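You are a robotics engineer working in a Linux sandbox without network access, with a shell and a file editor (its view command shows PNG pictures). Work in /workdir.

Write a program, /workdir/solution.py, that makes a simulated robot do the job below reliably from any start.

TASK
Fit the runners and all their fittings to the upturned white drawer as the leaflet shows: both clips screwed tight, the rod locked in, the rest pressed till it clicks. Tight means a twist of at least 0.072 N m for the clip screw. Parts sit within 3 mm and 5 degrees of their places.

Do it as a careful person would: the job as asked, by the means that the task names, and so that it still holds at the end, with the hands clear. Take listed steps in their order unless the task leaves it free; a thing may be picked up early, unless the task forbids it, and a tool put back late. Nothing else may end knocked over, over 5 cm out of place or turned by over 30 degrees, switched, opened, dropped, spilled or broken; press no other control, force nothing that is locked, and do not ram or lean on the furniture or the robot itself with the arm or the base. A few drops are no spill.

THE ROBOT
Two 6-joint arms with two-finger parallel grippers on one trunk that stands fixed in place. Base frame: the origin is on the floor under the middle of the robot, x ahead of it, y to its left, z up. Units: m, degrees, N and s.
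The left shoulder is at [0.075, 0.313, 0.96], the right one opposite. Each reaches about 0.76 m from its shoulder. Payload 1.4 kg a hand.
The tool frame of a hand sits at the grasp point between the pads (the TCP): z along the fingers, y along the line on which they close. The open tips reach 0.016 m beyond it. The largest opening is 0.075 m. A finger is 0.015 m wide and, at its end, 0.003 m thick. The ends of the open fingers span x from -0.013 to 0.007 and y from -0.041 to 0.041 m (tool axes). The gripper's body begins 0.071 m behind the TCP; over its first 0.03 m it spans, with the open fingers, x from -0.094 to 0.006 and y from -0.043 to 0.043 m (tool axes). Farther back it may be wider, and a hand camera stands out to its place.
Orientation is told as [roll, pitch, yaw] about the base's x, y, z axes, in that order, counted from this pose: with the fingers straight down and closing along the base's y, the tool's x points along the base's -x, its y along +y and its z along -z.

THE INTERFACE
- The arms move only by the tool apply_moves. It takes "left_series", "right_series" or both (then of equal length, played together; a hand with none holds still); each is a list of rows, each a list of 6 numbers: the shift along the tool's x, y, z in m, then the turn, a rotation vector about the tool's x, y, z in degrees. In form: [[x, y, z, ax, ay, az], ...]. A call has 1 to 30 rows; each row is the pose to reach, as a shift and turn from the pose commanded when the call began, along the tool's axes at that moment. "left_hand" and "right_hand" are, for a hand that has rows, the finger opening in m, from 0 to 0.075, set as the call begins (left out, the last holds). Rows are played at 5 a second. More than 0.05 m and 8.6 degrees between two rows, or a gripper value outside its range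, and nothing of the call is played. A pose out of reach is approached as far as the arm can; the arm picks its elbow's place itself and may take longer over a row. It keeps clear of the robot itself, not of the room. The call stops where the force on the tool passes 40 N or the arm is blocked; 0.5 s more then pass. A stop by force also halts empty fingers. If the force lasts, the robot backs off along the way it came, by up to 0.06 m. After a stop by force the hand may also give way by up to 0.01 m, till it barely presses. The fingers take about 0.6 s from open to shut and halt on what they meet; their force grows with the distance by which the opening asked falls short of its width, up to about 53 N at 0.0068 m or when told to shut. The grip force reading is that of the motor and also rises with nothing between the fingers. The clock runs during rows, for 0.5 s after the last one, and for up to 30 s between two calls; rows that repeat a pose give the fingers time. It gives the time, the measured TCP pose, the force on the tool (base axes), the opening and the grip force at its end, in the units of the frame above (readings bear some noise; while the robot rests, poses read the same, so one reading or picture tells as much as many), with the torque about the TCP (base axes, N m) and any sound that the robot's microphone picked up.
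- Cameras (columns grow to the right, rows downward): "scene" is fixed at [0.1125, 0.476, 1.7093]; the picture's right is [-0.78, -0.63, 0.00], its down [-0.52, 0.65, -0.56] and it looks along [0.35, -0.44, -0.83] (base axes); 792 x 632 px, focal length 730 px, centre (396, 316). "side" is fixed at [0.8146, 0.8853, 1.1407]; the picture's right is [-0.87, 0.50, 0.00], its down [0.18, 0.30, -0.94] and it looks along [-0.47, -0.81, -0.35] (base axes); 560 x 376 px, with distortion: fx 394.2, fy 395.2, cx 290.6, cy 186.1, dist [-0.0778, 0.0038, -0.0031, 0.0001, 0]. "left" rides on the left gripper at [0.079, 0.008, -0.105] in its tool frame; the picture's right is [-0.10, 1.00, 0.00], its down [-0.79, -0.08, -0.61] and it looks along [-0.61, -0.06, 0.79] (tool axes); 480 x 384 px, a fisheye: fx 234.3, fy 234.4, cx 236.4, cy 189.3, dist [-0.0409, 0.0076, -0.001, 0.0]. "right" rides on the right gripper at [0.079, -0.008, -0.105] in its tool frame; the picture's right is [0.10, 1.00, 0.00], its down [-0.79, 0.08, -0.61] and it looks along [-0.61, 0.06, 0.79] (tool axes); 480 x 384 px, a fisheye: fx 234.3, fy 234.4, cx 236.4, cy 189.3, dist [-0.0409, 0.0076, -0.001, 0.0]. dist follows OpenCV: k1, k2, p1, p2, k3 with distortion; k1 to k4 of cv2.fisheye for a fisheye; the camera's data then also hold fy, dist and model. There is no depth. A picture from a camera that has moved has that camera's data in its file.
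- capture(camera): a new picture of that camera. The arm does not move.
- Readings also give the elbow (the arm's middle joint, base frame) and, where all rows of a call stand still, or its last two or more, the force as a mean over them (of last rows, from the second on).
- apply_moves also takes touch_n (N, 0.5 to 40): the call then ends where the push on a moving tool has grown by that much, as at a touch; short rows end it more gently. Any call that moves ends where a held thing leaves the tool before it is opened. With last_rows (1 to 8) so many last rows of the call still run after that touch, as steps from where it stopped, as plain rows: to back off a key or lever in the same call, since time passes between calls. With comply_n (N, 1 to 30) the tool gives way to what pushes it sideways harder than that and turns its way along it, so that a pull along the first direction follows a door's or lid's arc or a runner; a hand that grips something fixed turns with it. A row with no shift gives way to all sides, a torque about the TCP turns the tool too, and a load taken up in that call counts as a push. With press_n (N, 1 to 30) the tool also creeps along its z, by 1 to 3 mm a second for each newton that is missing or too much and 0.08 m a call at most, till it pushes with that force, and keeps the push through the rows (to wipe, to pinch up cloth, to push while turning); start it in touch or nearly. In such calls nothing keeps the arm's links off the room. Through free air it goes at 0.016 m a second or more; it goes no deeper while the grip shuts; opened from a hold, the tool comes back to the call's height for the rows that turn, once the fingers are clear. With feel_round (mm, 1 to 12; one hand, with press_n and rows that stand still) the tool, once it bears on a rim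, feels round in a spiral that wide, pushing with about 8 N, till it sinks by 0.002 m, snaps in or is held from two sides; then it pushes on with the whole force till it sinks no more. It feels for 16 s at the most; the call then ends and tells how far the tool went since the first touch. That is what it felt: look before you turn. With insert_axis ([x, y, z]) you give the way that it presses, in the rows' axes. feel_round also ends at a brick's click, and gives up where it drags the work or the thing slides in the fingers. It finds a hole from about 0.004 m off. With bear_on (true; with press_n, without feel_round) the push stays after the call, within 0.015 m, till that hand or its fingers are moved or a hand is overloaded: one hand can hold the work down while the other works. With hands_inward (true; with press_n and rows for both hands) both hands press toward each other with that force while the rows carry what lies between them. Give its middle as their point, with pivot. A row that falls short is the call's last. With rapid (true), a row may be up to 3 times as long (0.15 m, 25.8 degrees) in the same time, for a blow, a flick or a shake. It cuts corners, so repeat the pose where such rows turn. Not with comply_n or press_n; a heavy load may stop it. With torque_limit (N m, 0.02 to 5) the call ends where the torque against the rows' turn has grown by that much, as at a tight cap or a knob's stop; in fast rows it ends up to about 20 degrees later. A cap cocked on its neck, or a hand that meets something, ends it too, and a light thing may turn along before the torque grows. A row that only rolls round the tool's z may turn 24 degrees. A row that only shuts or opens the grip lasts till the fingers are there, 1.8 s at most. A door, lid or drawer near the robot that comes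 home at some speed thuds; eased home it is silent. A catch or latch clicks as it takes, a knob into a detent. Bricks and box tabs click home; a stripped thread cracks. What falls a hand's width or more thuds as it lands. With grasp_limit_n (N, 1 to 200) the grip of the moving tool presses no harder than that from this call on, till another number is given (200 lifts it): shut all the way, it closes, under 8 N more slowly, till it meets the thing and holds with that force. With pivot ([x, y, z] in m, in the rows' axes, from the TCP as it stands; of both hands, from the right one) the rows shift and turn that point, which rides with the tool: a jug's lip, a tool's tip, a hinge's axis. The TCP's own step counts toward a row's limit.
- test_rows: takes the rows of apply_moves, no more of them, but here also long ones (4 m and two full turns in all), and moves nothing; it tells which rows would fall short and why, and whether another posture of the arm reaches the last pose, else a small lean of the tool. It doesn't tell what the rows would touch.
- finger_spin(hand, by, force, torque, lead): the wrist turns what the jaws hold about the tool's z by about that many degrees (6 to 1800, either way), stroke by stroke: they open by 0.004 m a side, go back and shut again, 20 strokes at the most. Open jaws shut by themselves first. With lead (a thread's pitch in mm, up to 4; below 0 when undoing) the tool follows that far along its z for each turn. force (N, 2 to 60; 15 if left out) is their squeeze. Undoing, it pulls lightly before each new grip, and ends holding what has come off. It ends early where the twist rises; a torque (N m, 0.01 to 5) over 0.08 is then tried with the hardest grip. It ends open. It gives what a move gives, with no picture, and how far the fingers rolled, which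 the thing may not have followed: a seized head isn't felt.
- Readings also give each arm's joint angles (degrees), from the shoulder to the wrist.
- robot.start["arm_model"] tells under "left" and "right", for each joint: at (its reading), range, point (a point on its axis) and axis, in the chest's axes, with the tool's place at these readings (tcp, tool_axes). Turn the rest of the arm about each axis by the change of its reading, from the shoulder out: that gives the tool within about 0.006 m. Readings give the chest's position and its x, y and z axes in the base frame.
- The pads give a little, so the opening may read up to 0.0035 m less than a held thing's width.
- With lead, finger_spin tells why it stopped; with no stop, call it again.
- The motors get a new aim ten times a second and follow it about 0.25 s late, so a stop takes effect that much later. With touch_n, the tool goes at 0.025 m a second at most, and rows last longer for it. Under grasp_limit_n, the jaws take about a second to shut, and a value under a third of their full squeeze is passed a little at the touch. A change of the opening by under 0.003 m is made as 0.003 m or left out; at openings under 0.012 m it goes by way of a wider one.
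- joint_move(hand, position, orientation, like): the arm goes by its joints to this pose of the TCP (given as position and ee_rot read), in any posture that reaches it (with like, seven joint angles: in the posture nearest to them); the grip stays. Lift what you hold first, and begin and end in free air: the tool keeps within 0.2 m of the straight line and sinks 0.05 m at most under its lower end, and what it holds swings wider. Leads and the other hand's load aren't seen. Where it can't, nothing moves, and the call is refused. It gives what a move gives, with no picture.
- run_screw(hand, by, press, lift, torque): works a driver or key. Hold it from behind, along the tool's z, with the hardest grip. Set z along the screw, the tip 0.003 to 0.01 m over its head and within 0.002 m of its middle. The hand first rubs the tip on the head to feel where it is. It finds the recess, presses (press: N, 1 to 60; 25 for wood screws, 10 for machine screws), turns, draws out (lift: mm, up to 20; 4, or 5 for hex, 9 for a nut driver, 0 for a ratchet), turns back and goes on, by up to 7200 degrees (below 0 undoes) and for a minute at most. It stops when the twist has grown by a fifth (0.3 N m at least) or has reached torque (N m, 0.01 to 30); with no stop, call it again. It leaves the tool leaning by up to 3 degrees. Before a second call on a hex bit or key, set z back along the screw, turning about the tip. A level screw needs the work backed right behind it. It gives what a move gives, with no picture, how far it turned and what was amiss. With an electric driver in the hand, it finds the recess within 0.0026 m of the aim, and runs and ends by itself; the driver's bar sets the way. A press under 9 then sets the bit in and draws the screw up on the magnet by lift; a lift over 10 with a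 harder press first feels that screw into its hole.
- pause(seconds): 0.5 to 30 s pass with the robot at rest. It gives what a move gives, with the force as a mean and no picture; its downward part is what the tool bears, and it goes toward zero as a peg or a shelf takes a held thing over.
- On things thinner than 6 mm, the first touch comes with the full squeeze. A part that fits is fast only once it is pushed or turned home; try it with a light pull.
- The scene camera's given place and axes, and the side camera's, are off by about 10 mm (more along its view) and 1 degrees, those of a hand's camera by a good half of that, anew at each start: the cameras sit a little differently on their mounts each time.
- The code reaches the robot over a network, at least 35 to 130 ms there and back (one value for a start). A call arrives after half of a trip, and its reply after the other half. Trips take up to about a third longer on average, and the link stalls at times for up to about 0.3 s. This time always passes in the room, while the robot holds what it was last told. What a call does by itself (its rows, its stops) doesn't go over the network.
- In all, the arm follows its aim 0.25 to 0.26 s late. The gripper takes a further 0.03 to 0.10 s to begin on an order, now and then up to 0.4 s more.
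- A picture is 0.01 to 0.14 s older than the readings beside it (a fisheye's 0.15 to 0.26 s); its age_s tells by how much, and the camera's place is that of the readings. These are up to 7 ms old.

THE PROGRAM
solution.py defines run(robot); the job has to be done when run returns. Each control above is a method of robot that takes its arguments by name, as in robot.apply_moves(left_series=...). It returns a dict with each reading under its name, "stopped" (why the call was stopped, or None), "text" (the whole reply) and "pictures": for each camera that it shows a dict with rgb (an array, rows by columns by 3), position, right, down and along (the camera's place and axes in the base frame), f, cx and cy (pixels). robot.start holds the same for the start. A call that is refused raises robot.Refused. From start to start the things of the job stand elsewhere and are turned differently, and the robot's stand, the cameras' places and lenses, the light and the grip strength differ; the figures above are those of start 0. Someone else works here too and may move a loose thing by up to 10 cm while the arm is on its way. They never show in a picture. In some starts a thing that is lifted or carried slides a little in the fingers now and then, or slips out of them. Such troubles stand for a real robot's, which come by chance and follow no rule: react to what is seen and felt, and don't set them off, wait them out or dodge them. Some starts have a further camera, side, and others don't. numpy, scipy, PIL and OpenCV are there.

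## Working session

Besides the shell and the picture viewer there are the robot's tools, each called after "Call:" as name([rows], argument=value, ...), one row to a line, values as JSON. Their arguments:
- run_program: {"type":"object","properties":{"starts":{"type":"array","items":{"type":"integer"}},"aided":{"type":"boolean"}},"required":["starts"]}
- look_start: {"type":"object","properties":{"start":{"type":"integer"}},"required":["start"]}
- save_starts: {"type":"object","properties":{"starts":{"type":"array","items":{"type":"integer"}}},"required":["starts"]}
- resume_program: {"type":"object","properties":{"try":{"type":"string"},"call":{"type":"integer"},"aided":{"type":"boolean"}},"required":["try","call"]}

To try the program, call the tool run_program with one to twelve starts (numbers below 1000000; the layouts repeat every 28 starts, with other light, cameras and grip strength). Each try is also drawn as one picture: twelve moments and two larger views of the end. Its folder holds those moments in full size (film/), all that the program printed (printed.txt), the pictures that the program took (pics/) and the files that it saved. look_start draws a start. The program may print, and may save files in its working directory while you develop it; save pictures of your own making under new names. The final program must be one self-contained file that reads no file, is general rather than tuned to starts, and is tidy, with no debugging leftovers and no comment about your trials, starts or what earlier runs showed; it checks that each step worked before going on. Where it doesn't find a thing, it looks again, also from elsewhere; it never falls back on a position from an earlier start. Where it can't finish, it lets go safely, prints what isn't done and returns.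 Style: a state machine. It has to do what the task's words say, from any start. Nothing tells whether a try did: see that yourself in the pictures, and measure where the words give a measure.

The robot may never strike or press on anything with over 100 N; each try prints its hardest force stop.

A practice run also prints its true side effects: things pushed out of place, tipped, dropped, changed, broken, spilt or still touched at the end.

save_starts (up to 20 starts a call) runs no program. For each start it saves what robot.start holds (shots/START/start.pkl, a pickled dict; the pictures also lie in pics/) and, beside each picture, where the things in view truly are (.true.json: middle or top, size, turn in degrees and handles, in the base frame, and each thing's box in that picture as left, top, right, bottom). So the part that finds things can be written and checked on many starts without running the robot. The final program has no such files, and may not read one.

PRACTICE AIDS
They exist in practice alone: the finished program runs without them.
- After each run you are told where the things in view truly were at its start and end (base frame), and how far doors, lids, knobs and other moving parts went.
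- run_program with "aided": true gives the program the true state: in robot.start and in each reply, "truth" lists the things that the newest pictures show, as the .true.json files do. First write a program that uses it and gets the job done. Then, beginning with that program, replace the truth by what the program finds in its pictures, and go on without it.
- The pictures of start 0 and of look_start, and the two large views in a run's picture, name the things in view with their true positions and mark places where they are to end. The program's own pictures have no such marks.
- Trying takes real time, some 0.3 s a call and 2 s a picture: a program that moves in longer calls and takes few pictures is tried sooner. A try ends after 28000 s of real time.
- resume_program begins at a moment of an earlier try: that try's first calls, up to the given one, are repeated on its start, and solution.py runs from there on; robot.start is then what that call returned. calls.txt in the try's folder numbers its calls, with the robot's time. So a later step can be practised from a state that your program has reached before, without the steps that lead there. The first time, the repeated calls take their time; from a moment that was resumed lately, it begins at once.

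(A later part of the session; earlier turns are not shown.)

```bash
cd /workdir && cat src/d_models.py src/f_scene.py
```

```text
# ---------------------------------------------------------------- the job's things, in mm
# The board frame has its origin on the table under the middle of the board, with x away from the robot.
# A part's frame has its origin on the face that bears when the part is home, with z up and x as the board's.

TABLE_HEIGHT = 0.72
BOARD_TOP, FLOOR_TOP = 18, 85
CLIP_AT, RUNNER_AT = vec(-88, 72, FLOOR_TOP), vec(5, 114, FLOOR_TOP)
CLIP_TOP, RUNNER_TOP = CLIP_AT + vec(0, 0, 12), RUNNER_AT + vec(0, 0, 22)
CLIP_PEGS, RUNNER_PEGS = [(-4, -17), (-18, 18)], [(-85, 4), (75, 4)]


def clip_solids(side):
    return [box('black', -11, 26, -26, 26, 0, 12), box('black', -26, -11, -9, 26, 0, 12),
            round_hole('deep', -12, 0, 2.4, 12), round_hole('deep', 12, 12, 3.1, 12),
            slot_hole('deep', 14, -14, 14.8, 5.7, 12)] + [peg('black', x, y, 2.8, -6, 0, sides=12) for x, y in CLIP_PEGS]


def screw_solids(side):
    return [lathe('steel', 0, 0, [(4.5, 0), (4.5, 3), (3.6, 4)], sides=16), peg('steel', 0, 0, 2, -18, 0, sides=12)]


def wheel_solids(side):
    return [peg('grey', 0, 0, 10.8, 0, 9.8), peg('grey', 0, 0, 2.8, -7, 0, sides=12)]


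def lever_solids(side):
    return [soft_box('red', -21, 21, -7, 7, 0, 9.7, 1.2), soft_box('red', 13, 21, -7, 7, 6, 17.6, 1.2),
            box('red', -6, 8, -2.5, 2.5, -7, 0)]


def runner_solids(side):
    holes = [round_hole('deep', -100, 0, 3.2, 21.8), slot_hole('deep', 0, 0, 30.8, 5.8, 21.8),
             slot_hole('deep', 94, 0, 14.6, 5.8, 21.8)]
    lugs = [box('steel', x - 15, x + 15, 11, 13, 21.8, 37.5) for x in (-59, 59)]
    return [box('steel', -117, 117, -13, 13, 0, 21.8)] + holes + lugs \
        + [peg('steel', x, y, 2.8, -6, 0, sides=12) for x, y in RUNNER_PEGS]


def damper_solids(side):
    return [soft_box('blue', -26, 26, -8, 8, 0, 15.7, 1.5), box('blue', -21, 9, -2.5, 2.5, -6, 0),
            peg('steel', 0, 8, 1.7, -42, -26, 0, 10), box('ivory', -47, -42, -4.8, 4.8, 2.5, 13.5)]


def buffer_solids(side):
    return [lathe('black', 0, 0, [(7.8, 0), (7.8, 11), (7, 13), (5, 14)]), peg('black', 0, 0, 2.8, -7, 0, sides=12)]


def bearing_solids(side):
    paint = 'ivory' if side > 0 else 'black'
    return [box(paint, -13.8, -4.6, -10.8, 10.8, 0, 21.6), box(paint, 4.6, 13.8, -10.8, 10.8, 0, 21.6),
            box(paint, -4.6, 4.6, -10.8, 10.8, 0, 7.5), box(paint, -7, 7, -2.5, 2.5, -6, 0)]


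def rod_solids(side):
    return [peg('steel', 0, 0, 4.1, -124, 124, 0, 12)] + [peg('grey', 0, 0, 9.6, x - 4, x + 4, 0, 16) for x in (-97, 97)]


def lock_solids(side):
    return [soft_box('orange', -14, 14, -11, 11, 0, 8.6, 1), box('orange', -4, 4, -10, 10, -5, 0)]


class Kind:
    """A kind of part, as it lies on the left side: its places, what it goes into, how deep, and how high it is let go."""

    def __init__(self, name, solids, slot, seat, host, depth, folds, stands=0):
        self.name, self.solids, self.slot, self.seat = name, solids, slot, seat
        self.host, self.depth, self.folds, self.stands = host, depth * MM, folds, stands * MM


ROUND = 0
KINDS = {k.name: k for k in (
    Kind('clip', clip_solids, vec(-115, 285, BOARD_TOP), CLIP_AT, 'drawer', 6, 1),
    Kind('screw', screw_solids, vec(-135, 345, BOARD_TOP + 8), CLIP_TOP + vec(-12, 0, 0), 'clip', 18, ROUND, 5),
    Kind('wheel', wheel_solids, vec(-80, 345, BOARD_TOP), CLIP_TOP + vec(12, 12, 0), 'clip', 7, ROUND),
    Kind('lever', lever_solids, vec(-31, 285, BOARD_TOP), CLIP_TOP + vec(13, -14, 0), 'clip', 7, 1),
    Kind('runner', runner_solids, vec(0, 212, BOARD_TOP), RUNNER_AT, 'drawer', 6, 1),
    Kind('damper', damper_solids, vec(76, 275, BOARD_TOP), RUNNER_TOP + vec(6, 0, 0), 'runner', 6, 1),
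    Kind('buffer', buffer_solids, vec(-25, 345, BOARD_TOP), RUNNER_TOP + vec(-100, 0, 0), 'runner', 7, ROUND),
    Kind('bearing', bearing_solids, vec(40, 330, BOARD_TOP), RUNNER_TOP + vec(94, 0, 0), 'runner', 6, 2),
    Kind('rod', rod_solids, vec(0, 395, 36), RUNNER_TOP * vec(1, 0, 1) + vec(94, 0, 12), 'bearing', 14, 2),
    Kind('lock', lock_solids, vec(105, 330, BOARD_TOP), RUNNER_TOP + vec(94, 0, 22), 'bearing', 5, 2))}


def both_sides(solids):
    return solids + mirrored(solids, -1)


def table_solids():
    return [box('table', -195.5, 520, -605, 590, -30, 0)]


def board_solids():
    top = BOARD_TOP
    stops = [box('block', 96, 137.5, 140.5, 152.5, top, 29.5), box('block', -132, -102, 155.7, 167.7, top, 29.5),
             box('block', -145.5, -133.7, 130, 167.7, top, 29.5)]
    slots = [slot_hole('pit', 105, 330, 8.6, 20, top), slot_hole('pit', -30, 285, 14.8, 5.8, top),
             slot_hole('pit', 70, 275, 30.8, 5.8, top), slot_hole('pit', 40, 330, 14.8, 5.8, top),
             round_hole('pit', -80, 345, 3.1, top), round_hole('pit', -25, 345, 3.1, top), round_hole('pit', -135, 345, 2.3, top)]
    slots += [round_hole('pit', x - 115, y + 285, 3.1, top) for x, y in CLIP_PEGS]
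    slots += [round_hole('pit', x, y + 212, 3.1, top) for x, y in RUNNER_PEGS]
    cradle = [box('block', x - 5, x + 5, 395 + a, 395 + b, top, 37.5) for x in (-60, 60) for a, b in ((4.6, 10), (-10, -4.6))]
    return [box('board', -175, 175, -430, 430, 0, top)] + both_sides(stops + slots) + cradle


def driver_solids():
    y, z = -395, 33
    rails = [box('block', -105, 100, y + a, y + a + 5, BOARD_TOP, 25) for a in (-23, 18)]
    return rails + [peg('yellow', y, z, 15, -108, -92, 0, 12), lathe('black', y, z, [(17, -92), (17, -55), (13, -25)], 0, 12),
                    peg('yellow', y, z, 13, -25, -2, 0, 12), peg('steel', y, z, 3, -2, 100, 0, 8)]


def drawer_solids():
    holes = [round_hole('bore', *(CLIP_AT[:2] + at), 3.1, FLOOR_TOP) for at in CLIP_PEGS]
    holes += [round_hole('bore', *(RUNNER_AT[:2] + at), 3.1, FLOOR_TOP) for at in RUNNER_PEGS]
    half = [box('white', -115, 125, 127.8, 140, BOARD_TOP, 98), round_hole('bore', -100, 72, 2.3, FLOOR_TOP)] + holes
    return [box('white', -115, 125, -127.8, 127.8, BOARD_TOP, FLOOR_TOP), box('white', 112.6, 125, -96.2, 96.2, FLOOR_TOP, 98),
            box('walnut', -132.8, -114.9, -154.8, 154.8, BOARD_TOP, 110)] + both_sides(half)


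# ---------------------------------------------------------------- the gripper, in mm and in its tool frame

FINGER = [(9.6, 6.8, -3.9, 0, 0, 2.5, 3.4), (8.2, 6.5, -5.4, 0, 0, 3.1, 3.8), (-4.3, 6.7, -16.5, 0.6, 0, 5.2, 5.7),
          (-17.3, 6.9, -28.9, 1.5, 0.9, 7.5, 8.2), (-33.7, 7.1, -43.1, 2.7, 1.8, 14.1, 14.9),
          (-46.7, 7, -58, 3.4, 3.4, 19.7, 20.6), (-55.9, 7.6, -80.4, 5.6, 4.9, 22.8, 24.5), (-67.6, 8.2, -92, 7.5, 6, 24.6, 24.6)]
LONG_FINGER = FINGER[:-1] + [(-74.4, 4, -73, 7.5, 8.9, 25.4, 22.3)]
TIP, WIDEST = 10.9 * MM, 0.075


def finger_solids(profile, x0, x1):
    """A finger whose pad lies in the plane y = 0, and its slide."""
    rings = [[[near, a, z], [far, b, z], [near, c, z], [far, d, z]] for z, near, far, a, b, c, d in profile]
    return [('hand', np.array(upper + lower, float)) for upper, lower in zip(rings, rings[1:])] + [box('hand', x0, x1, -35, 20, -77, -69.5)]


def palm_solids():
    return [box('hand', -84, 0, -36.9, 36.9, -91.3, -75.9), peg('hand', -44, 0, 28.8, -165, -91.5, sides=12)]


class Gripper:
    """The bodies of a hand and the place where its camera is meant to sit."""

    def __init__(self, hand):
        self.side = side = SIGN[hand]
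        self.fingers = [Shape(mirrored(finger_solids(LONG_FINGER, -33.4, 7.7), side), 2),
                        Shape(mirrored(finger_solids(FINGER, -93.7, -46.3), -side), 2)]
        self.palm = Shape(palm_solids(), 3)
        along = unit(vec(-0.6085, -0.06 * side, 0.7914))
        right = unit(np.cross(along, EZ))
        self.camera = pose(np.c_[right, np.cross(along, right), along], (0.0798, 0.0078 * side, -0.11))

    def bodies(self, opening, T=np.eye(4)):
        half = self.side * opening / 2
        return [Body(self.fingers[0], T @ pose(None, (0, half, 0))), Body(self.fingers[1], T @ pose(None, (0, -half, 0))),
                Body(self.palm, T)]

# ---------------------------------------------------------------- what is known of the scene

class Part:
    """One part: where it belongs, where it is (T) and in what state: slot, loose, lost, held, set (in its holes) or home."""

    def __init__(self, kind, hand):
        self.kind, self.hand, self.side = kind, hand, SIGN[hand]
        self.name = kind.name if kind.name == 'rod' else f'{hand} {kind.name}'
        self.shape = Shape(mirrored(kind.solids(self.side), self.side), 3 if kind.name in ('runner', 'rod') else 1.5)
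        flip = vec(1, self.side, 1) * MM
        self.slot = pose(None, kind.slot * flip)
        self.seat = pose(turn(EZ, 90) if kind.name == 'rod' else None, kind.seat * flip)
        self.T, self.state = self.slot, 'slot'
        self.axis = EX if kind.name == 'rod' else EZ if kind.folds == ROUND else None
        spins = [np.eye(3)] if self.axis is None else [turn(self.axis, a) for a in range(0, 360, 15)]
        self.twins = np.array([turn(EZ, a) @ R for a in (0, 180)[:max(kind.folds, 1)] for R in spins])
        self.hull = self.shape.V[ConvexHull(self.shape.V).vertices]
        self.weight = np.average([s.V.mean(0) for s in self.shape.solids], 0, [ConvexHull(s.V).volume for s in self.shape.solids])
        self.rests, self.grips = self._rests(), None
        self.pegs = vec(0, 0, 0) if kind.name == 'rod' else self.shape.V[self.shape.V[:, 2] < -MM].mean(0) * vec(1, 1, 0)
        self.hint, self.failed, self.tries = None, [], 0

    def _rests(self):
        """The part's downward directions when it lies on a flat top, each with the tilt that it then survives."""
        V = self.hull
        if self.axis is not None:
            V = V[np.abs(V[:, 1]) < 0.01 * MM]
            V = np.vstack([V + 0.05 * EY, V - 0.05 * EY])
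        hull, rests = ConvexHull(V), []
        for e in hull.equations:
            height = -(e[:3] @ self.weight + e[3])
            if any(between(e[:3], d) < 2 for down, _ in rests for d in self.twins @ down) or height > 0.04:
                continue
            flat = (V[np.abs(V @ e[:3] + e[3]) < 0.05 * MM] - self.weight) @ facing(e[:3]).T
            margin = math.degrees(math.atan2(-ConvexHull(flat[:, :2]).equations[:, 2].max(), height))
            if margin > 2:
                rests.append((e[:3], margin))
        return rests

    def body(self, T=None):
        return Body(self.shape, self.T if T is None else T, self.name)

    def nearest(self, T, goal):
        """Of the poses that look the same as T, the one nearest to goal."""
        R = max(T[:3, :3] @ self.twins, key=lambda R: np.sum(R * goal[:3, :3]))
        if self.axis is not None:
            R = R @ exp3(self.axis * (log3(R.T @ goal[:3, :3]) @ self.axis))
        return pose(R, T[:3, 3])

    def apart(self, A, B):
        """How far the part's farthest point moves from one pose to the other."""
        return float(np.linalg.norm(apply(self.nearest(A, B), self.hull) - apply(B, self.hull), axis=1).max())


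def facing(down):
    """The least turn that makes this direction point down."""
    axis = np.cross(down, -EZ)
    return turn(axis if norm(axis) > 1e-6 else EY, between(down, -EZ))


class Scene:
    def __init__(self):
        self.table = Body(Shape(table_solids(), 20), np.eye(4), 'table')
        self.board = Body(Shape(board_solids(), 4), np.eye(4), 'board')
        self.driver = Body(Shape(driver_solids(), 10), np.eye(4), 'driver')
        self.drawer = Body(Shape(drawer_solids(), 3), np.eye(4), 'drawer')
        self.parts = [Part(kind, hand) for kind in KINDS.values() for hand in SIGN if (kind.name, hand) != ('rod', 'right')]

    def part(self, kind, hand):
        return next(p for p in self.parts if p.kind.name == kind and p.hand == hand)

    def bodies(self, *states, without=None):
        return [p.body() for p in self.parts if p.state in states and p is not without]

    def landmarks(self, without=None):
        return [self.board, self.drawer] + self.bodies('slot', 'home', without=without)

    def surroundings(self, without=None):
        return [self.table, self.driver] + self.bodies('loose', 'set', without=without)

    def locate(self, view, covariance, without=None, start=None):
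        """Corrects a view's pose by the board and what is fixed on it; covariance is about the camera's place."""
        moving, fixed, eye = self.landmarks(without), self.surroundings(without), view.T[:3, 3]
        prior = np.linalg.inv(covariance)

        def merit(fit):
            x = offset_of(fit.M, eye)
            return fit.score - min(0.012 * x @ prior @ x, 0.15 if fit.count > 300 else 1.0)

        spread = view.focal[0] * (math.sqrt(np.trace(covariance[3:, 3:])) + math.sqrt(np.trace(covariance[:3, :3])) / 0.2)
        fits = [Fit([view], moving, fixed, eye, prior, start, (5, 3.5, 2.5, 1.5))]
        if merit(fits[0]) < 0.55 or spread > 10 and start is None:
            for start in best_swings(view, moving, fixed, min(max(2 * spread, 10), 36), (-4, -2, 0, 2, 4) if spread > 12 else (0,), 3):
                fits.append(Fit([view], moving, fixed, eye, prior, start, (10, 8, 6, 4, 2.5, 1.5)))
                if merit(fits[-1]) > 0.6:
                    break
        best = max(fits, key=merit)
        return best, merit(best)


def about(covariance, old, new):
    """The covariance of a shift and turn about one point, told about another."""
    A = np.eye(6)
    A[:3, 3:] = np.cross(np.eye(3), new - old).T
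    return A @ covariance @ A.T


def look(arm, scene, without=None, load=None):
    """A picture from the hand whose pose is found from the scene; the arm learns from it. load is a body in the tool frame."""
    view, tool = arm.view(), arm.pose()
    fingers = view.own
    view.own = fingers + ([] if load is None else [load.moved(inv(arm.mount))])
    eye = view.T[:3, 3]
    doubt = 4 * about(arm.calibration.doubt(arm.q), tool[:3, 3], eye)
    start = search_board(view, scene, np.eye(4), 0.09, 8)[1] if arm.calibration.last is None else None
    fit, view.score = scene.locate(view, doubt, without, start)
    if view.score > 0.4 and fit.count > 60:
        view.T = inv(fit.M) @ view.T
        tool = view.T @ inv(arm.mount)
        arm.calibration.learn(arm.q, arm.lag(), tool, *(about(C, eye, tool[:3, 3]) for C in (doubt, fit.covariance)))
    view.tool, view.own = tool, fingers
    return view


def search_board(view, scene, middle, reach, swing):
    """The score and the pose of the board that fits the view best, within this reach and swing of a pose."""
    bodies = [scene.board, scene.drawer]
    edges = Edges(view, [b.moved(middle) for b in bodies], [scene.table.moved(middle)] + view.riders(), 150)
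    if len(edges) < 20:
        return 0.0, middle
    steps = np.linspace(-reach, reach, 41 if reach < 0.1 else 61)
    shifts = np.array([[x, y, 0] for x in steps for y in steps])
    places, totals = [], []
    for yaw in np.linspace(-swing, swing, 2 * round(swing / 3) + 1):
        M = nudge(np.r_[0, 0, 0, 0, 0, math.radians(yaw)], middle[:3, 3])
        P, _, normal = edges.place(M)
        pixels = view.project((P[:, None] + shifts).reshape(-1, 3))
        pure = edges.response(pixels.reshape(len(P), -1, 2), normal, 2.5)[1] * view.inside(pixels).reshape(len(P), -1)
        totals.append(edges.weight @ (pure ** 2 / (pure ** 2 + 2.0 ** 2)))
        places += [shifted(M @ middle, shift) for shift in shifts]
    found = []
    for i in np.argsort(-np.concatenate(totals))[:200]:
        if len(found) < 4 and all(gap(places[i], T)[0] > 0.1 * reach + 0.005 for _, T, _ in found):
            fit = Fit([view], [b.moved(places[i]) for b in bodies], [], places[i][:3, 3], stiffness(0.02, 2),
                      None, (14, 10, 8, 6, 4, 2.5, 1.5))
            found.append((fit.score * (fit.count > 150), places[i], fit.M @ places[i]))
    return max(found, key=lambda f: f[0])[::2]


def find_board(pictures, scene):
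    """The board's pose in the base frame from the first picture that shows it, or None."""
    for camera in ('scene', 'side', 'left', 'right'):
        if camera in pictures:
            view = View(pictures[camera])
            score, T = search_board(view, scene, pose(None, (0.45, 0, TABLE_HEIGHT)), 0.24, 18)
            if score > 0.35:
                eye = view.T[:3, 3]
                ray = T[:3, 3] - eye
                return pose(turn(EZ, math.degrees(math.atan2(T[1, 0], T[0, 0]))), eye + ray * (TABLE_HEIGHT - eye[2]) / ray[2])
    return None
```

```bash
cd /workdir && cat src/g_space.py src/i_find.py
```

```text
# ---------------------------------------------------------------- free space

MARGINS = (0.5, 1.5, 2.5, 4, 6, 9, 13, 18)
HEADROOM = (0.3, 0.7, 1.0, 1.2, 4, 8, 12, 17)
BALLS = (21, 35, 47)
CORNER, CELLS = vec(-0.48, -0.68), (940, 1360)
TRAVEL = 5


def hand_points():
    """Points on a hand's skin in mm, with the finger that carries each and how much extra room it wants."""
    rows = []
    profile = np.array(FINGER)[::-1]
    for z in (TIP / MM, 8, 5, 2, -1, -4, -8, -13, -18, -24, -30, -37, -45, -53, -62, -71):
        near, far, a, b, c, d = (np.interp(z, profile[:, 0], profile[:, k]) for k in range(1, 7))
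        zone = int(z < -6) + int(z < -32)
        for s in np.linspace(0, 1, 2 + int((near - far) / (7, 10, 20)[zone])):
            skin = [c + s * (d - c)] + [a + s * (b - a)] * (s in (0, 1))
            rows += [[near + s * (far - near), side * y, z, side, zone] for y in skin for side in (1, -1)]
    rows += [[x, y, z, 0, 2] for x in (-94, -69, -44, -19, 6) for y in (-43, 0, 43) for z in (-71, -86, -101) if y or x in (-94, 6)]
    rows += [[-88, 0, -115, 0, 2], [10, 0, -114, 0, 3], [35, 0, -114, 0, 3], [58, 0, -114, 0, 3]]
    return np.array(sorted(rows, key=lambda row: row[4]), np.float32)


SKIN = hand_points()
TIP_SKIN = int((SKIN[:, 4] == 0).sum())


def skin_at(R, p, opening, rows=SKIN):
    points = (rows[:, :3] * MM) @ R.transpose(0, 2, 1).astype(np.float32) + p[:, None].astype(np.float32)
    return points + rows[:, 3:4] * (R[:, :, 1] * (np.asarray(opening) / 2).reshape(-1, 1)).astype(np.float32)[:, None]


def paint_heights(heights, bodies):
    for body in bodies:
        for s in body.shape.solids:
            if s.flat:
                continue
            V = apply(body.T, s.V)
            low = np.clip(np.floor((V[:, :2].min(0) - CORNER) / MM), 0, CELLS).astype(int)
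            high = np.clip(np.ceil((V[:, :2].max(0) - CORNER) / MM), 0, CELLS).astype(int)
            x, y = (CORNER[k] + (np.arange(low[k], high[k]) + 0.5) * MM for k in (0, 1))
            top, bottom = np.full((len(x), len(y)), 1.0), np.full((len(x), len(y)), -1.0)
            for n, d in zip(s.N @ body.T[:3, :3].T, s.D):
                level = -(d - n @ body.T[:3, 3] + n[0] * x[:, None] + n[1] * y) / (n[2] if abs(n[2]) > 1e-5 else 1e-5)
                top, bottom = (np.minimum(top, level), bottom) if n[2] > -1e-5 else (top, np.maximum(bottom, level))
            window = heights[low[0]:high[0], low[1]:high[1]]
            np.maximum(window, np.where(top >= bottom, top * 1e4, -1000).astype(np.int16), out=window)
    return heights


def ground_heights():
    """The table with the leaflets behind the board and the room's sides, in tenths of a mm."""
    x, y = np.meshgrid(*[CORNER[k] / MM + np.arange(CELLS[k]) + 0.5 for k in (0, 1)], indexing='ij')
    heights = np.where(x > -196, 0.0, -100.0)
    behind = x - np.where(y > -5, 285, 232)
    heights = np.where(behind > 0, np.minimum(1.74 * behind, 270), heights)
    heights[(y > 640) & (x > -196)] = 100
    heights[y < -645] = 600
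    return (heights * 10).astype(np.int16)


def disk(radius):
    s = np.arange(-int(radius + 0.5), int(radius + 0.5) + 1)
    return (np.hypot(s[:, None], s) <= radius + 0.5).astype(np.uint8)


class Space:
    """Height maps of what stands on the table, grown by several margins."""

    def __init__(self, ground, bodies):
        self.heights = grown = paint_heights(ground.copy(), bodies)
        self.fine = np.empty((len(MARGINS), *CELLS), np.int16)
        reached = 0
        for k, (margin, headroom) in enumerate(zip(MARGINS, HEADROOM)):
            grown, reached = cv2.dilate(grown, disk(int(margin + 0.5) - reached)), int(margin + 0.5)
            self.fine[k] = grown + int(10 * headroom)
        small = cv2.dilate(self.heights, np.ones((4, 4), np.uint8), anchor=(0, 0))[::4, ::4]
        self.coarse = np.array([np.max([cv2.dilate(small, disk(s * r / 4)) + int(10 * r * math.sqrt(1 - max(s - 0.2, 0) ** 2))
                                        for s in (0.3, 0.55, 0.8, 1.0)], 0) for r in BALLS])

    @staticmethod
    def cells(points, size=1):
        i, j = (np.clip(((points[..., k] - CORNER[k]) * (1000 / size)).astype(np.int32), 0, CELLS[k] // size - 1) for k in (0, 1))
        return i * (CELLS[1] // size) + j

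    def height(self, points, level=None):
        return (self.heights if level is None else self.fine[level]).ravel()[self.cells(np.asarray(points))] * 1e-4

    def levels(self, points, zones, most):
        """For each set of points, how many of the margins it keeps: 0 means that it strikes something."""
        cells, z = self.cells(points) + zones * self.heights.size, points[..., 2] * 1e4
        kept, alive = np.zeros(len(points), int), np.arange(len(points))
        for level in range(most):
            at = np.minimum(cells[alive] + level * self.heights.size, cells[alive] % self.heights.size + self.fine[1:].size)
            alive = alive[(z[alive] > self.fine.ravel()[at]).all(1)]
            kept[alive] += 1
        return kept

    def clearance(self, hand, R, p, q, opening, most=4, spare=0.0):
        """The number of margins that the hand keeps at each of these poses."""
        opening = np.broadcast_to(opening, len(p))
        centres, sizes = balls_at(hand, R, p, q), np.array([0, 1, 1, 2, 2, 2])
        over = centres[..., 2] - self.coarse.ravel()[self.cells(centres, 4) + sizes * self.coarse[0].size] * 1e-4
        kept = np.where(over.min(1) > spare, most, 0)
        for rows in (SKIN[:TIP_SKIN], SKIN[TIP_SKIN:]):
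            alive = np.flatnonzero(kept)
            for i in np.array_split(alive, 1 + len(alive) // 2000):
                kept[i] = np.minimum(kept[i], self.levels(skin_at(R[i], p[i], opening[i], rows), rows[:, 4].astype(np.int32), most))
        return kept

    def sight(self, eyes, point):
        """Whether the point can be seen from each of these places."""
        s = np.r_[np.arange(0.004, 0.04, 0.004), np.arange(0.04, 0.2, 0.01)]
        ways = (eyes - point) / np.linalg.norm(eyes - point, axis=1, keepdims=True)
        line = point + ways[:, None] * s[:, None]
        return (line[..., 2] > self.height(line)).all(1)


def stack(poses):
    poses = np.asarray(poses)
    return poses[:, :3, :3], poses[:, :3, 3]


def route(arm, space, goal, load=None):
    """Joint angles to pass on the way to the joint angles goal, clear of everything; load is points in the tool frame."""
    hand, start = arm.hand, arm.q

    def raised(q, height, back):
        T = forward(hand, q)
        inward = unit((shoulder(hand) - T[:3, 3]) * vec(1, 1, 0))
        return np.clip(solve(hand, shifted(T, height * EZ + back * inward)), FLOOR + 0.06, HIGH - 0.06)

    def kept(stops):
        path = np.vstack([np.linspace(a, b, 2 + int(np.abs(b - a).max() / 0.03)) for a, b in zip(stops, stops[1:])])
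        R, p = arm.calibration.true_many(path)
        levels = space.clearance(hand, R, p, path, arm.opening, TRAVEL + 1, 0.006)
        if load is not None:
            levels = np.minimum(levels, space.levels(load @ R.transpose(0, 2, 1) + p[:, None], 0, TRAVEL + 1))
        ends = [np.linalg.norm(p - p[k], axis=1) + 0.15 * np.abs(path - path[k]).max(1) for k in (0, -1)]
        wanted = np.minimum(np.minimum(levels[0] + ends[0] // 0.02, levels[-1] + ends[1] // 0.02), TRAVEL + 1)
        room = room_of(hand, path)
        cramped = np.maximum(min(room[0], room[-1], 2.0) - 0.5 - room, 0).sum()
        overboard = 0 if load is None else np.maximum(min(p[0, 0], p[-1, 0], -0.15) - 0.012 - p[:, 0], 0).sum() / 0.05
        return float(np.sum(np.maximum(wanted - levels, 0) ** 2 * (1 + 3 * (levels < 2))) + cramped + overboard)

    plans = [[start, goal]]
    low = [forward(hand, q)[2, 3] - TABLE_HEIGHT for q in (start, goal)]
    for top in (0.06, 0.1, 0.14, 0.18, 0.22, 0.27):
        for back in (0.0, 0.05, -0.06, -0.12):
            lifts = [[raised(q, h, back * (h > 0.03)) for h in sorted({min(top - z, 0.03), top - z}) if h > 0]
                     for q, z in zip((start, goal), low)]
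            plans.append([start] + lifts[0] + lifts[1][::-1] + [goal])
    for top in (0.2, 0.27):
        lifts = [raised(q, max(top - z, 0), 0) for q, z in zip((start, goal), low)]
        plans.append([start, lifts[0], arm.rest, lifts[1], goal])
    faults = []
    for plan in plans:
        faults.append(kept(plan))
        if faults[-1] == 0:
            break
    return plans[int(np.argmin(faults))][1:], min(faults)


def attitudes(leans, step):
    """Tool orientations: every lean in every direction, with every roll."""
    turns = [turn(EZ, a) @ turn(EY, -lean) @ turn(EZ, roll - a) @ DOWN for lean in leans
             for a in np.arange(0, 360, 360 / max(1, round(360 * math.sin(math.radians(lean)) / step)))
             for roll in np.arange(-180, 180, step)]
    return np.array(turns)


VIEW_ATTITUDES = attitudes((0, 15, 30, 45, 60), 20)
VIEW_RAYS = np.array([[0, -0.15, 1], [0, -0.5, 1], [0.45, -0.25, 1], [-0.45, -0.25, 1], [0, 0.1, 1]])


def viewpoint(arm, space, point, distance, others=(), steep=1.0):
    """Joint angles from which the hand's camera sees the point well, and from another side than the others did."""
    rays = VIEW_RAYS / np.linalg.norm(VIEW_RAYS, axis=1, keepdims=True)
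    spots = np.vstack([apply(arm.mount, rays * distance * s) for s in (1, 1.25, 1.6, 2.1)])
    R = np.repeat(VIEW_ATTITUDES, len(spots), 0)
    p = point - (VIEW_ATTITUDES @ spots.T).transpose(0, 2, 1).reshape(-1, 3)
    q, room = arm.calibration.joints_many(R, p)
    eyes = p + R @ arm.mount[:3, 3]
    far = np.linalg.norm(eyes - point, axis=1)
    ways = (eyes - point) / far[:, None]
    cost = 3 * np.log(far / distance) + steep * 3 * (1 - ways[:, 2]) + 0.5 * np.abs(q - arm.q).max(1) \
        + np.tile([0, 0.2, 0.3, 0.3, 0.3], len(p) // len(rays))
    for eye in others:
        cost += 4 * np.exp(-(np.degrees(np.arccos(np.clip(ways @ unit(eye - point), -1, 1))) / 32) ** 2)
    order = np.flatnonzero(room > 4)
    order = order[np.argsort(cost[order])][:1500]
    if not len(order):
        return None
    free = space.clearance(arm.hand, R[order], p[order], q[order], WIDEST, TRAVEL + 2, 0.012) > TRAVEL + 1
    hidden = sum(~space.sight(eyes[order], point + d * EZ) for d in (0.0, 0.006, 0.014))
    total = cost[order] + hidden + 100 * ~free
    return q[order[total.argmin()]] if total.min() < 50 else None


# ---------------------------------------------------------------- finding parts

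WOOD, NEUTRAL, RED, ORANGE, BLUE = range(5)
WOODEN = ('table', 'board', 'block', 'walnut', 'pit')
FAMILY = np.array([WOOD if name in WOODEN else {'red': RED, 'orange': ORANGE, 'blue': BLUE}.get(name, NEUTRAL) for name in PAINTS])
TINTS = {'board': (0, 0, 0), 'table': (-0.2, -0.26, -0.26), 'white': (0.17, 0.3, 0.54)}
LIGHTNESS = {'black': -1.05, 'steel': -0.2, 'grey': -0.25, 'ivory': 0.1}


def main_paint(part):
    return part.shape.solids[0].paint


def colours_of(view, bodies):
    """Each pixel's colour family and lightness, judged against the wood and the drawer in the same picture."""
    if view.colours is None:
        logs = np.log(cv2.GaussianBlur(view.rgb, (0, 0), 0.7) + 3)
        y, x = np.mgrid[4:view.height:8, 4:view.width:8].reshape(2, -1)
        rays = view.rays(np.c_[x, y])
        depth, _, _, paint, _ = cast(view.T[:3, 3], rays, bodies)
        paint[~view.inside(np.c_[x, y]) | ~on_table(view.T[:3, 3] + rays * np.minimum(depth, 9)[:, None])] = 0
        known = [logs[y, x][paint == PAINT[name]] - tint for name, tint in TINTS.items()]
        known = np.vstack(known) if sum(map(len, known)) > 10 else np.log(COLOURS[[PAINT['board']]])
        logs -= np.median(known - known[:, 1:2], 0) + np.median(known[:, 1])
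        red, blue = logs[..., 0] - logs[..., 1], logs[..., 2] - logs[..., 1]
        cool, light = blue - red, logs[..., 1]
        rules = [(red > 0.26) & (blue < -0.55 * red) & (cool < np.interp(light, (-1.8, -0.8), (-1.3, -0.55))), (red > 0.5), cool > 0.75,
                 cool > np.interp(light, (-1.9, -1.5, -1.15, -0.5), (-0.25, -0.12, 0.02, 0.16))]
        view.colours = np.select(rules, [ORANGE, RED, BLUE, NEUTRAL], WOOD).astype(np.uint8), light
    return view.colours


def on_table(points):
    """Whether points lie where nothing but the table and the job's things is to be seen."""
    x, y = points[:, 0], points[:, 1]
    behind = np.where(y > 0, 0.283, 0.235) + 0.2 * (np.abs(y) > 0.54)
    return (points[:, 2] > -0.001) & (x > -0.1945) & (x < behind) & (y > -0.6) & (y < 0.58)


class Patch:
    """The pixels of a view round a place: what is known to lie there, and where something else shows."""

    def __init__(self, view, scene, part=None, centre=None, radius=None):
        bodies = scene.landmarks(part) + scene.surroundings(part) + view.riders()
        family, light = colours_of(view, bodies)
        self.view, self.eye = view, view.T[:3, 3]
        low, high = vec(0, 0), vec(view.width, view.height)
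        if centre is not None:
            middle, reach = view.project(centre)[0], 1.15 * view.focal[0] * radius / max(norm(centre - self.eye), 0.05) + 3
            low, high = np.clip(middle - reach, low, high - 4), np.clip(middle + reach, low + 4, high)
        window = np.s_[int(low[1]):int(high[1]), int(low[0]):int(high[0])]
        y, x = np.mgrid[window]
        self.size, self.pixels = x.shape, np.c_[x.ravel(), y.ravel()].astype(float)
        self.rays = view.rays(self.pixels)
        self.depth, _, _, paint, normal = cast(self.eye, self.rays, bodies)
        self.behind = self.eye + self.rays * np.minimum(self.depth, 9)[:, None]
        fair = view.inside(self.pixels) & on_table(self.behind) & self._shrunk(self.depth > 0.095, 4)
        wood = self._shrunk(fair & (FAMILY[paint] == WOOD) & (paint > 0))
        white = self._shrunk(fair & (paint == PAINT['white']) & (normal[:, 2] > 0.9))
        self.light, shows = light[window].ravel(), family[window].ravel()
        dark = self.light < (np.median(self.light[white]) if white.any() else 0) - 0.45
        self.plain = wood | white
        self.shows = np.where(wood | white & ((shows != NEUTRAL) | dark), shows, WOOD)
        self.shows[white & (shows == WOOD) & dark] = NEUTRAL
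        self.family = shows

    def _shrunk(self, mask, by=2):
        return cv2.erode(mask.reshape(self.size).astype(np.uint8), disk(by)).ravel() > 0

    def blobs(self, family):
        """The connected areas of one colour family, as lists of pixel numbers."""
        mask = cv2.morphologyEx((self.shows == family).reshape(self.size).astype(np.uint8), cv2.MORPH_OPEN, disk(0.9))
        count, labels = cv2.connectedComponents(cv2.dilate(mask, disk(1.4)))
        labels = (labels * mask).ravel()
        at = np.flatnonzero(labels)
        return [at[labels[at] == k] for k in range(1, count)]

    def drawn(self, body):
        """The pixels in which the body would show, and the colour family of each."""
        depth, _, _, paint, _ = cast(self.eye, self.rays, [body])
        return depth < self.depth + 0.001, FAMILY[paint]

    def cover(self, body):
        """How many of the body's pixels lie before a plain background, and how many of those have its colours."""
        drawn, family = self.drawn(body)
        drawn &= self.plain
        return vec(drawn.sum(), (self.shows == family)[drawn].sum())


class Spot:
    """A place where a picture shows something that isn't accounted for."""

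    def __init__(self, patch, pixels, family):
        behind = patch.behind[pixels]
        ray = unit(patch.rays[pixels].mean(0))
        self.ground = float(np.percentile(behind[:, 2], 30))
        far = (self.ground + 0.007 - patch.eye[2]) / min(ray[2], -0.05)
        self.place, self.family, self.far = patch.eye + far * ray, family, far
        self.area = len(pixels) * (far / patch.view.focal[0]) ** 2
        self.light = float(np.median(patch.light[pixels]))
        self.girth = math.sqrt(np.linalg.eigvalsh(np.cov(patch.pixels[pixels].T))[0] + 0.1) * 4 * far / patch.view.focal[0]

    def unlike(self, part):
        """How badly the spot's size and shade suit the part."""
        paint = main_paint(part)
        if FAMILY[paint] != self.family:
            return math.inf
        size = math.log(self.area / (0.22 * ConvexHull(part.hull).area))
        shade = self.light - LIGHTNESS.get(list(PAINTS)[paint], self.light)
        return (size / (1.1 if size < 0 else 0.5)) ** 2 + (shade / 0.55) ** 2 + self.far / 0.25


def spots_in(view, scene, part=None):
    patch = Patch(view, scene, part)
    spots = [Spot(patch, pixels, family) for family in (NEUTRAL, RED, ORANGE, BLUE) for pixels in patch.blobs(family) if len(pixels) > 14]
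    return [s for s in spots if s.area > 25 * MM * MM and s.girth > 0.0045 and s.far < 0.42]


def even_turns(step):
    """Downward directions spread evenly over the sphere."""
    n = int(41253 / step ** 2)
    z, a = 1 - (2 * np.arange(n) + 1) / n, np.arange(n) * math.pi * (3 - math.sqrt(5))
    return np.c_[np.sqrt(1 - z * z) * np.cos(a), np.sqrt(1 - z * z) * np.sin(a), z]


def orientations(part):
    """Orientations to try for a loose part, with a mark on those in which it lies flat."""
    if part.axis is None:
        downs = even_turns(13)
    else:
        downs = np.array([turn(EY, a) @ part.axis for a in range(0, 181, 6)])
    yaws = lambda step: np.array([turn(EZ, a) for a in range(0, 360, step)])
    flat = np.vstack([yaws(4) @ facing(down) for down, _ in part.rests])
    others = np.vstack([yaws(12) @ facing(down) for down in downs])
    return np.vstack([flat, others]), np.arange(len(flat) + len(others)) < len(flat)


class Sighting:
    """The pose of a part near a place, from its outline and edges in some views."""

    def __init__(self, part, views, scene, space, place):
        self.part, self.views, self.space = part, views, space
        self.fixed = scene.landmarks(part) + scene.surroundings(part)
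        self.patches = [Patch(v, scene, part, place, 1.5 * part.shape.radius + 0.012) for v in views]
        self.masks = [self._mask(patch, place) for patch in self.patches]
        self.score, self.lead, self.T = 0.0, 0.0, None
        if max(mask.sum() for mask in self.masks) < 20:
            return
        self.ranked = sorted((self.polished(T, flat) for T, flat in self._guesses()), key=lambda found: -found[0])
        self.score, self.T = self.ranked[0][:2]
        self.lead = self.score - max([s for s, T, *_ in self.ranked if part.apart(T, self.T) > 0.004], default=0.0)

    def _mask(self, patch, place):
        mask, way = np.zeros(len(patch.pixels), bool), unit(place - patch.eye)
        blobs = patch.blobs(FAMILY[main_paint(self.part)])
        misses = [np.linalg.norm(patch.rays[b] - way, axis=1).min() * norm(place - patch.eye) for b in blobs]
        near = [(len(b) / (1 + (miss / 0.006) ** 2), i) for i, (b, miss) in enumerate(zip(blobs, misses)) if miss < 0.02]
        if near:
            first = blobs[max(near)[1]]
            for b in blobs:
                spread = np.linalg.norm(patch.rays[b] - patch.rays[first].mean(0), axis=1).max() * norm(place - patch.eye)
                mask[b] = b is first or (spread < self.part.shape.radius and len(b) > 8)
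        return mask

    def _tangents(self):
        """Planes through the cameras that touch the outline, and whether the part surely ends there."""
        normals, offsets, sure, grounds = [], [], [], []
        for patch, mask in zip(self.patches, self.masks):
            if mask.sum() < 20:
                continue
            px, ground = patch.pixels[mask], np.percentile(patch.behind[mask, 2], 20)
            hidden = (~patch.plain | (patch.behind[:, 2] > ground + 0.003)) & ~mask
            hidden = cv2.dilate(hidden.reshape(patch.size).astype(np.uint8), disk(2)).ravel()[mask] > 0
            grounds.append(ground)
            for a in np.arange(16) * math.pi / 8:
                u = vec(math.cos(a), math.sin(a))
                i = (px @ u).argmax()
                edge = px[i] + 0.5 * u
                rays = patch.view.rays(np.array([edge, edge + vec(-u[1], u[0])]))
                normals.append(unit(np.cross(rays[1], rays[0])))
                offsets.append(normals[-1] @ patch.eye)
                sure.append(not hidden[i])
        return np.array(normals), np.array(offsets), np.array(sure), min(grounds)

    def _guesses(self):
        part, family = self.part, FAMILY[main_paint(self.part)]
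        N, D, sure, ground = self._tangents()
        V = np.vstack([s.V for s in part.shape.solids if FAMILY[s.paint] == family])
        V = V[ConvexHull(V).vertices].astype(np.float32)
        R, flat = orientations(part)
        reach = np.vstack([((N @ some).astype(np.float32) @ V.T).max(2) for some in np.array_split(R, 1 + len(R) // 500)])
        A, b = np.vstack([N, EZ]), np.c_[D - reach, ground - (R[:, 2] @ part.hull.T).min(1)]
        weight = np.r_[np.where(sure, 1, 0.02), 6.0]
        p = b * weight @ A @ np.linalg.inv(A.T @ (A * weight[:, None]))
        miss = (p @ A.T - b) / MM
        miss[:, :-1] = np.where(sure, miss[:, :-1], np.minimum(miss[:, :-1], 0))
        cost = np.log1p((miss / 0.8) ** 2).mean(1)
        corners = part.hull[::1 + len(part.hull) // 24] @ R.transpose(0, 2, 1) + p[:, None]
        cost += 0.5 * (corners[..., 2] < self.space.height(corners) - 0.003).mean(1)
        guesses = []
        for wanted, count in ((flat, 5), (~flat, 11)):
            for i in np.flatnonzero(wanted)[np.argsort(cost[wanted])][:400]:
                T = pose(R[i], p[i])
                if len(guesses) < count and all(angle(part.nearest(T, G)[:3, :3].T @ G[:3, :3]) > 22 for G, _ in guesses):
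                    guesses.append((T, flat[i]))
        return guesses

    def polished(self, T, flat):
        """A guess moved on to the pictures' edges, with its score."""
        part = self.part
        prior = stiffness((0.0015, 0.0015, 0.0004), (1.5, 1.5, 8)) if flat else stiffness((0.0015, 0.0015, 0.001), 8)
        body = part.body(T)
        fit = Fit(self.views, [body], self.fixed, body.centre(), prior, None, (4, 2.5, 1.5), 150)
        T = fit.M @ T
        both = either = 0
        for patch, mask in zip(self.patches, self.masks):
            drawn, family = patch.drawn(part.body(T))
            drawn &= patch.plain
            both += (drawn & (patch.shows == family)).sum()
            either += (drawn | mask).sum()
        overlap = both / max(either, 1)
        corners = apply(T, part.hull)
        lowest = (corners[:, 2] - self.space.height(corners)).min()
        leans = self.space.height(corners, 2).max() > corners[:, 2].min() + 0.005
        unlikely = 0.0 if flat else 0.02 if leans else 0.08
        return 0.6 * overlap + 0.4 * fit.score - unlikely - 0.02 * min(max(abs(lowest) / MM - 1.5, 0), 2), T, overlap, fit.score, flat
```

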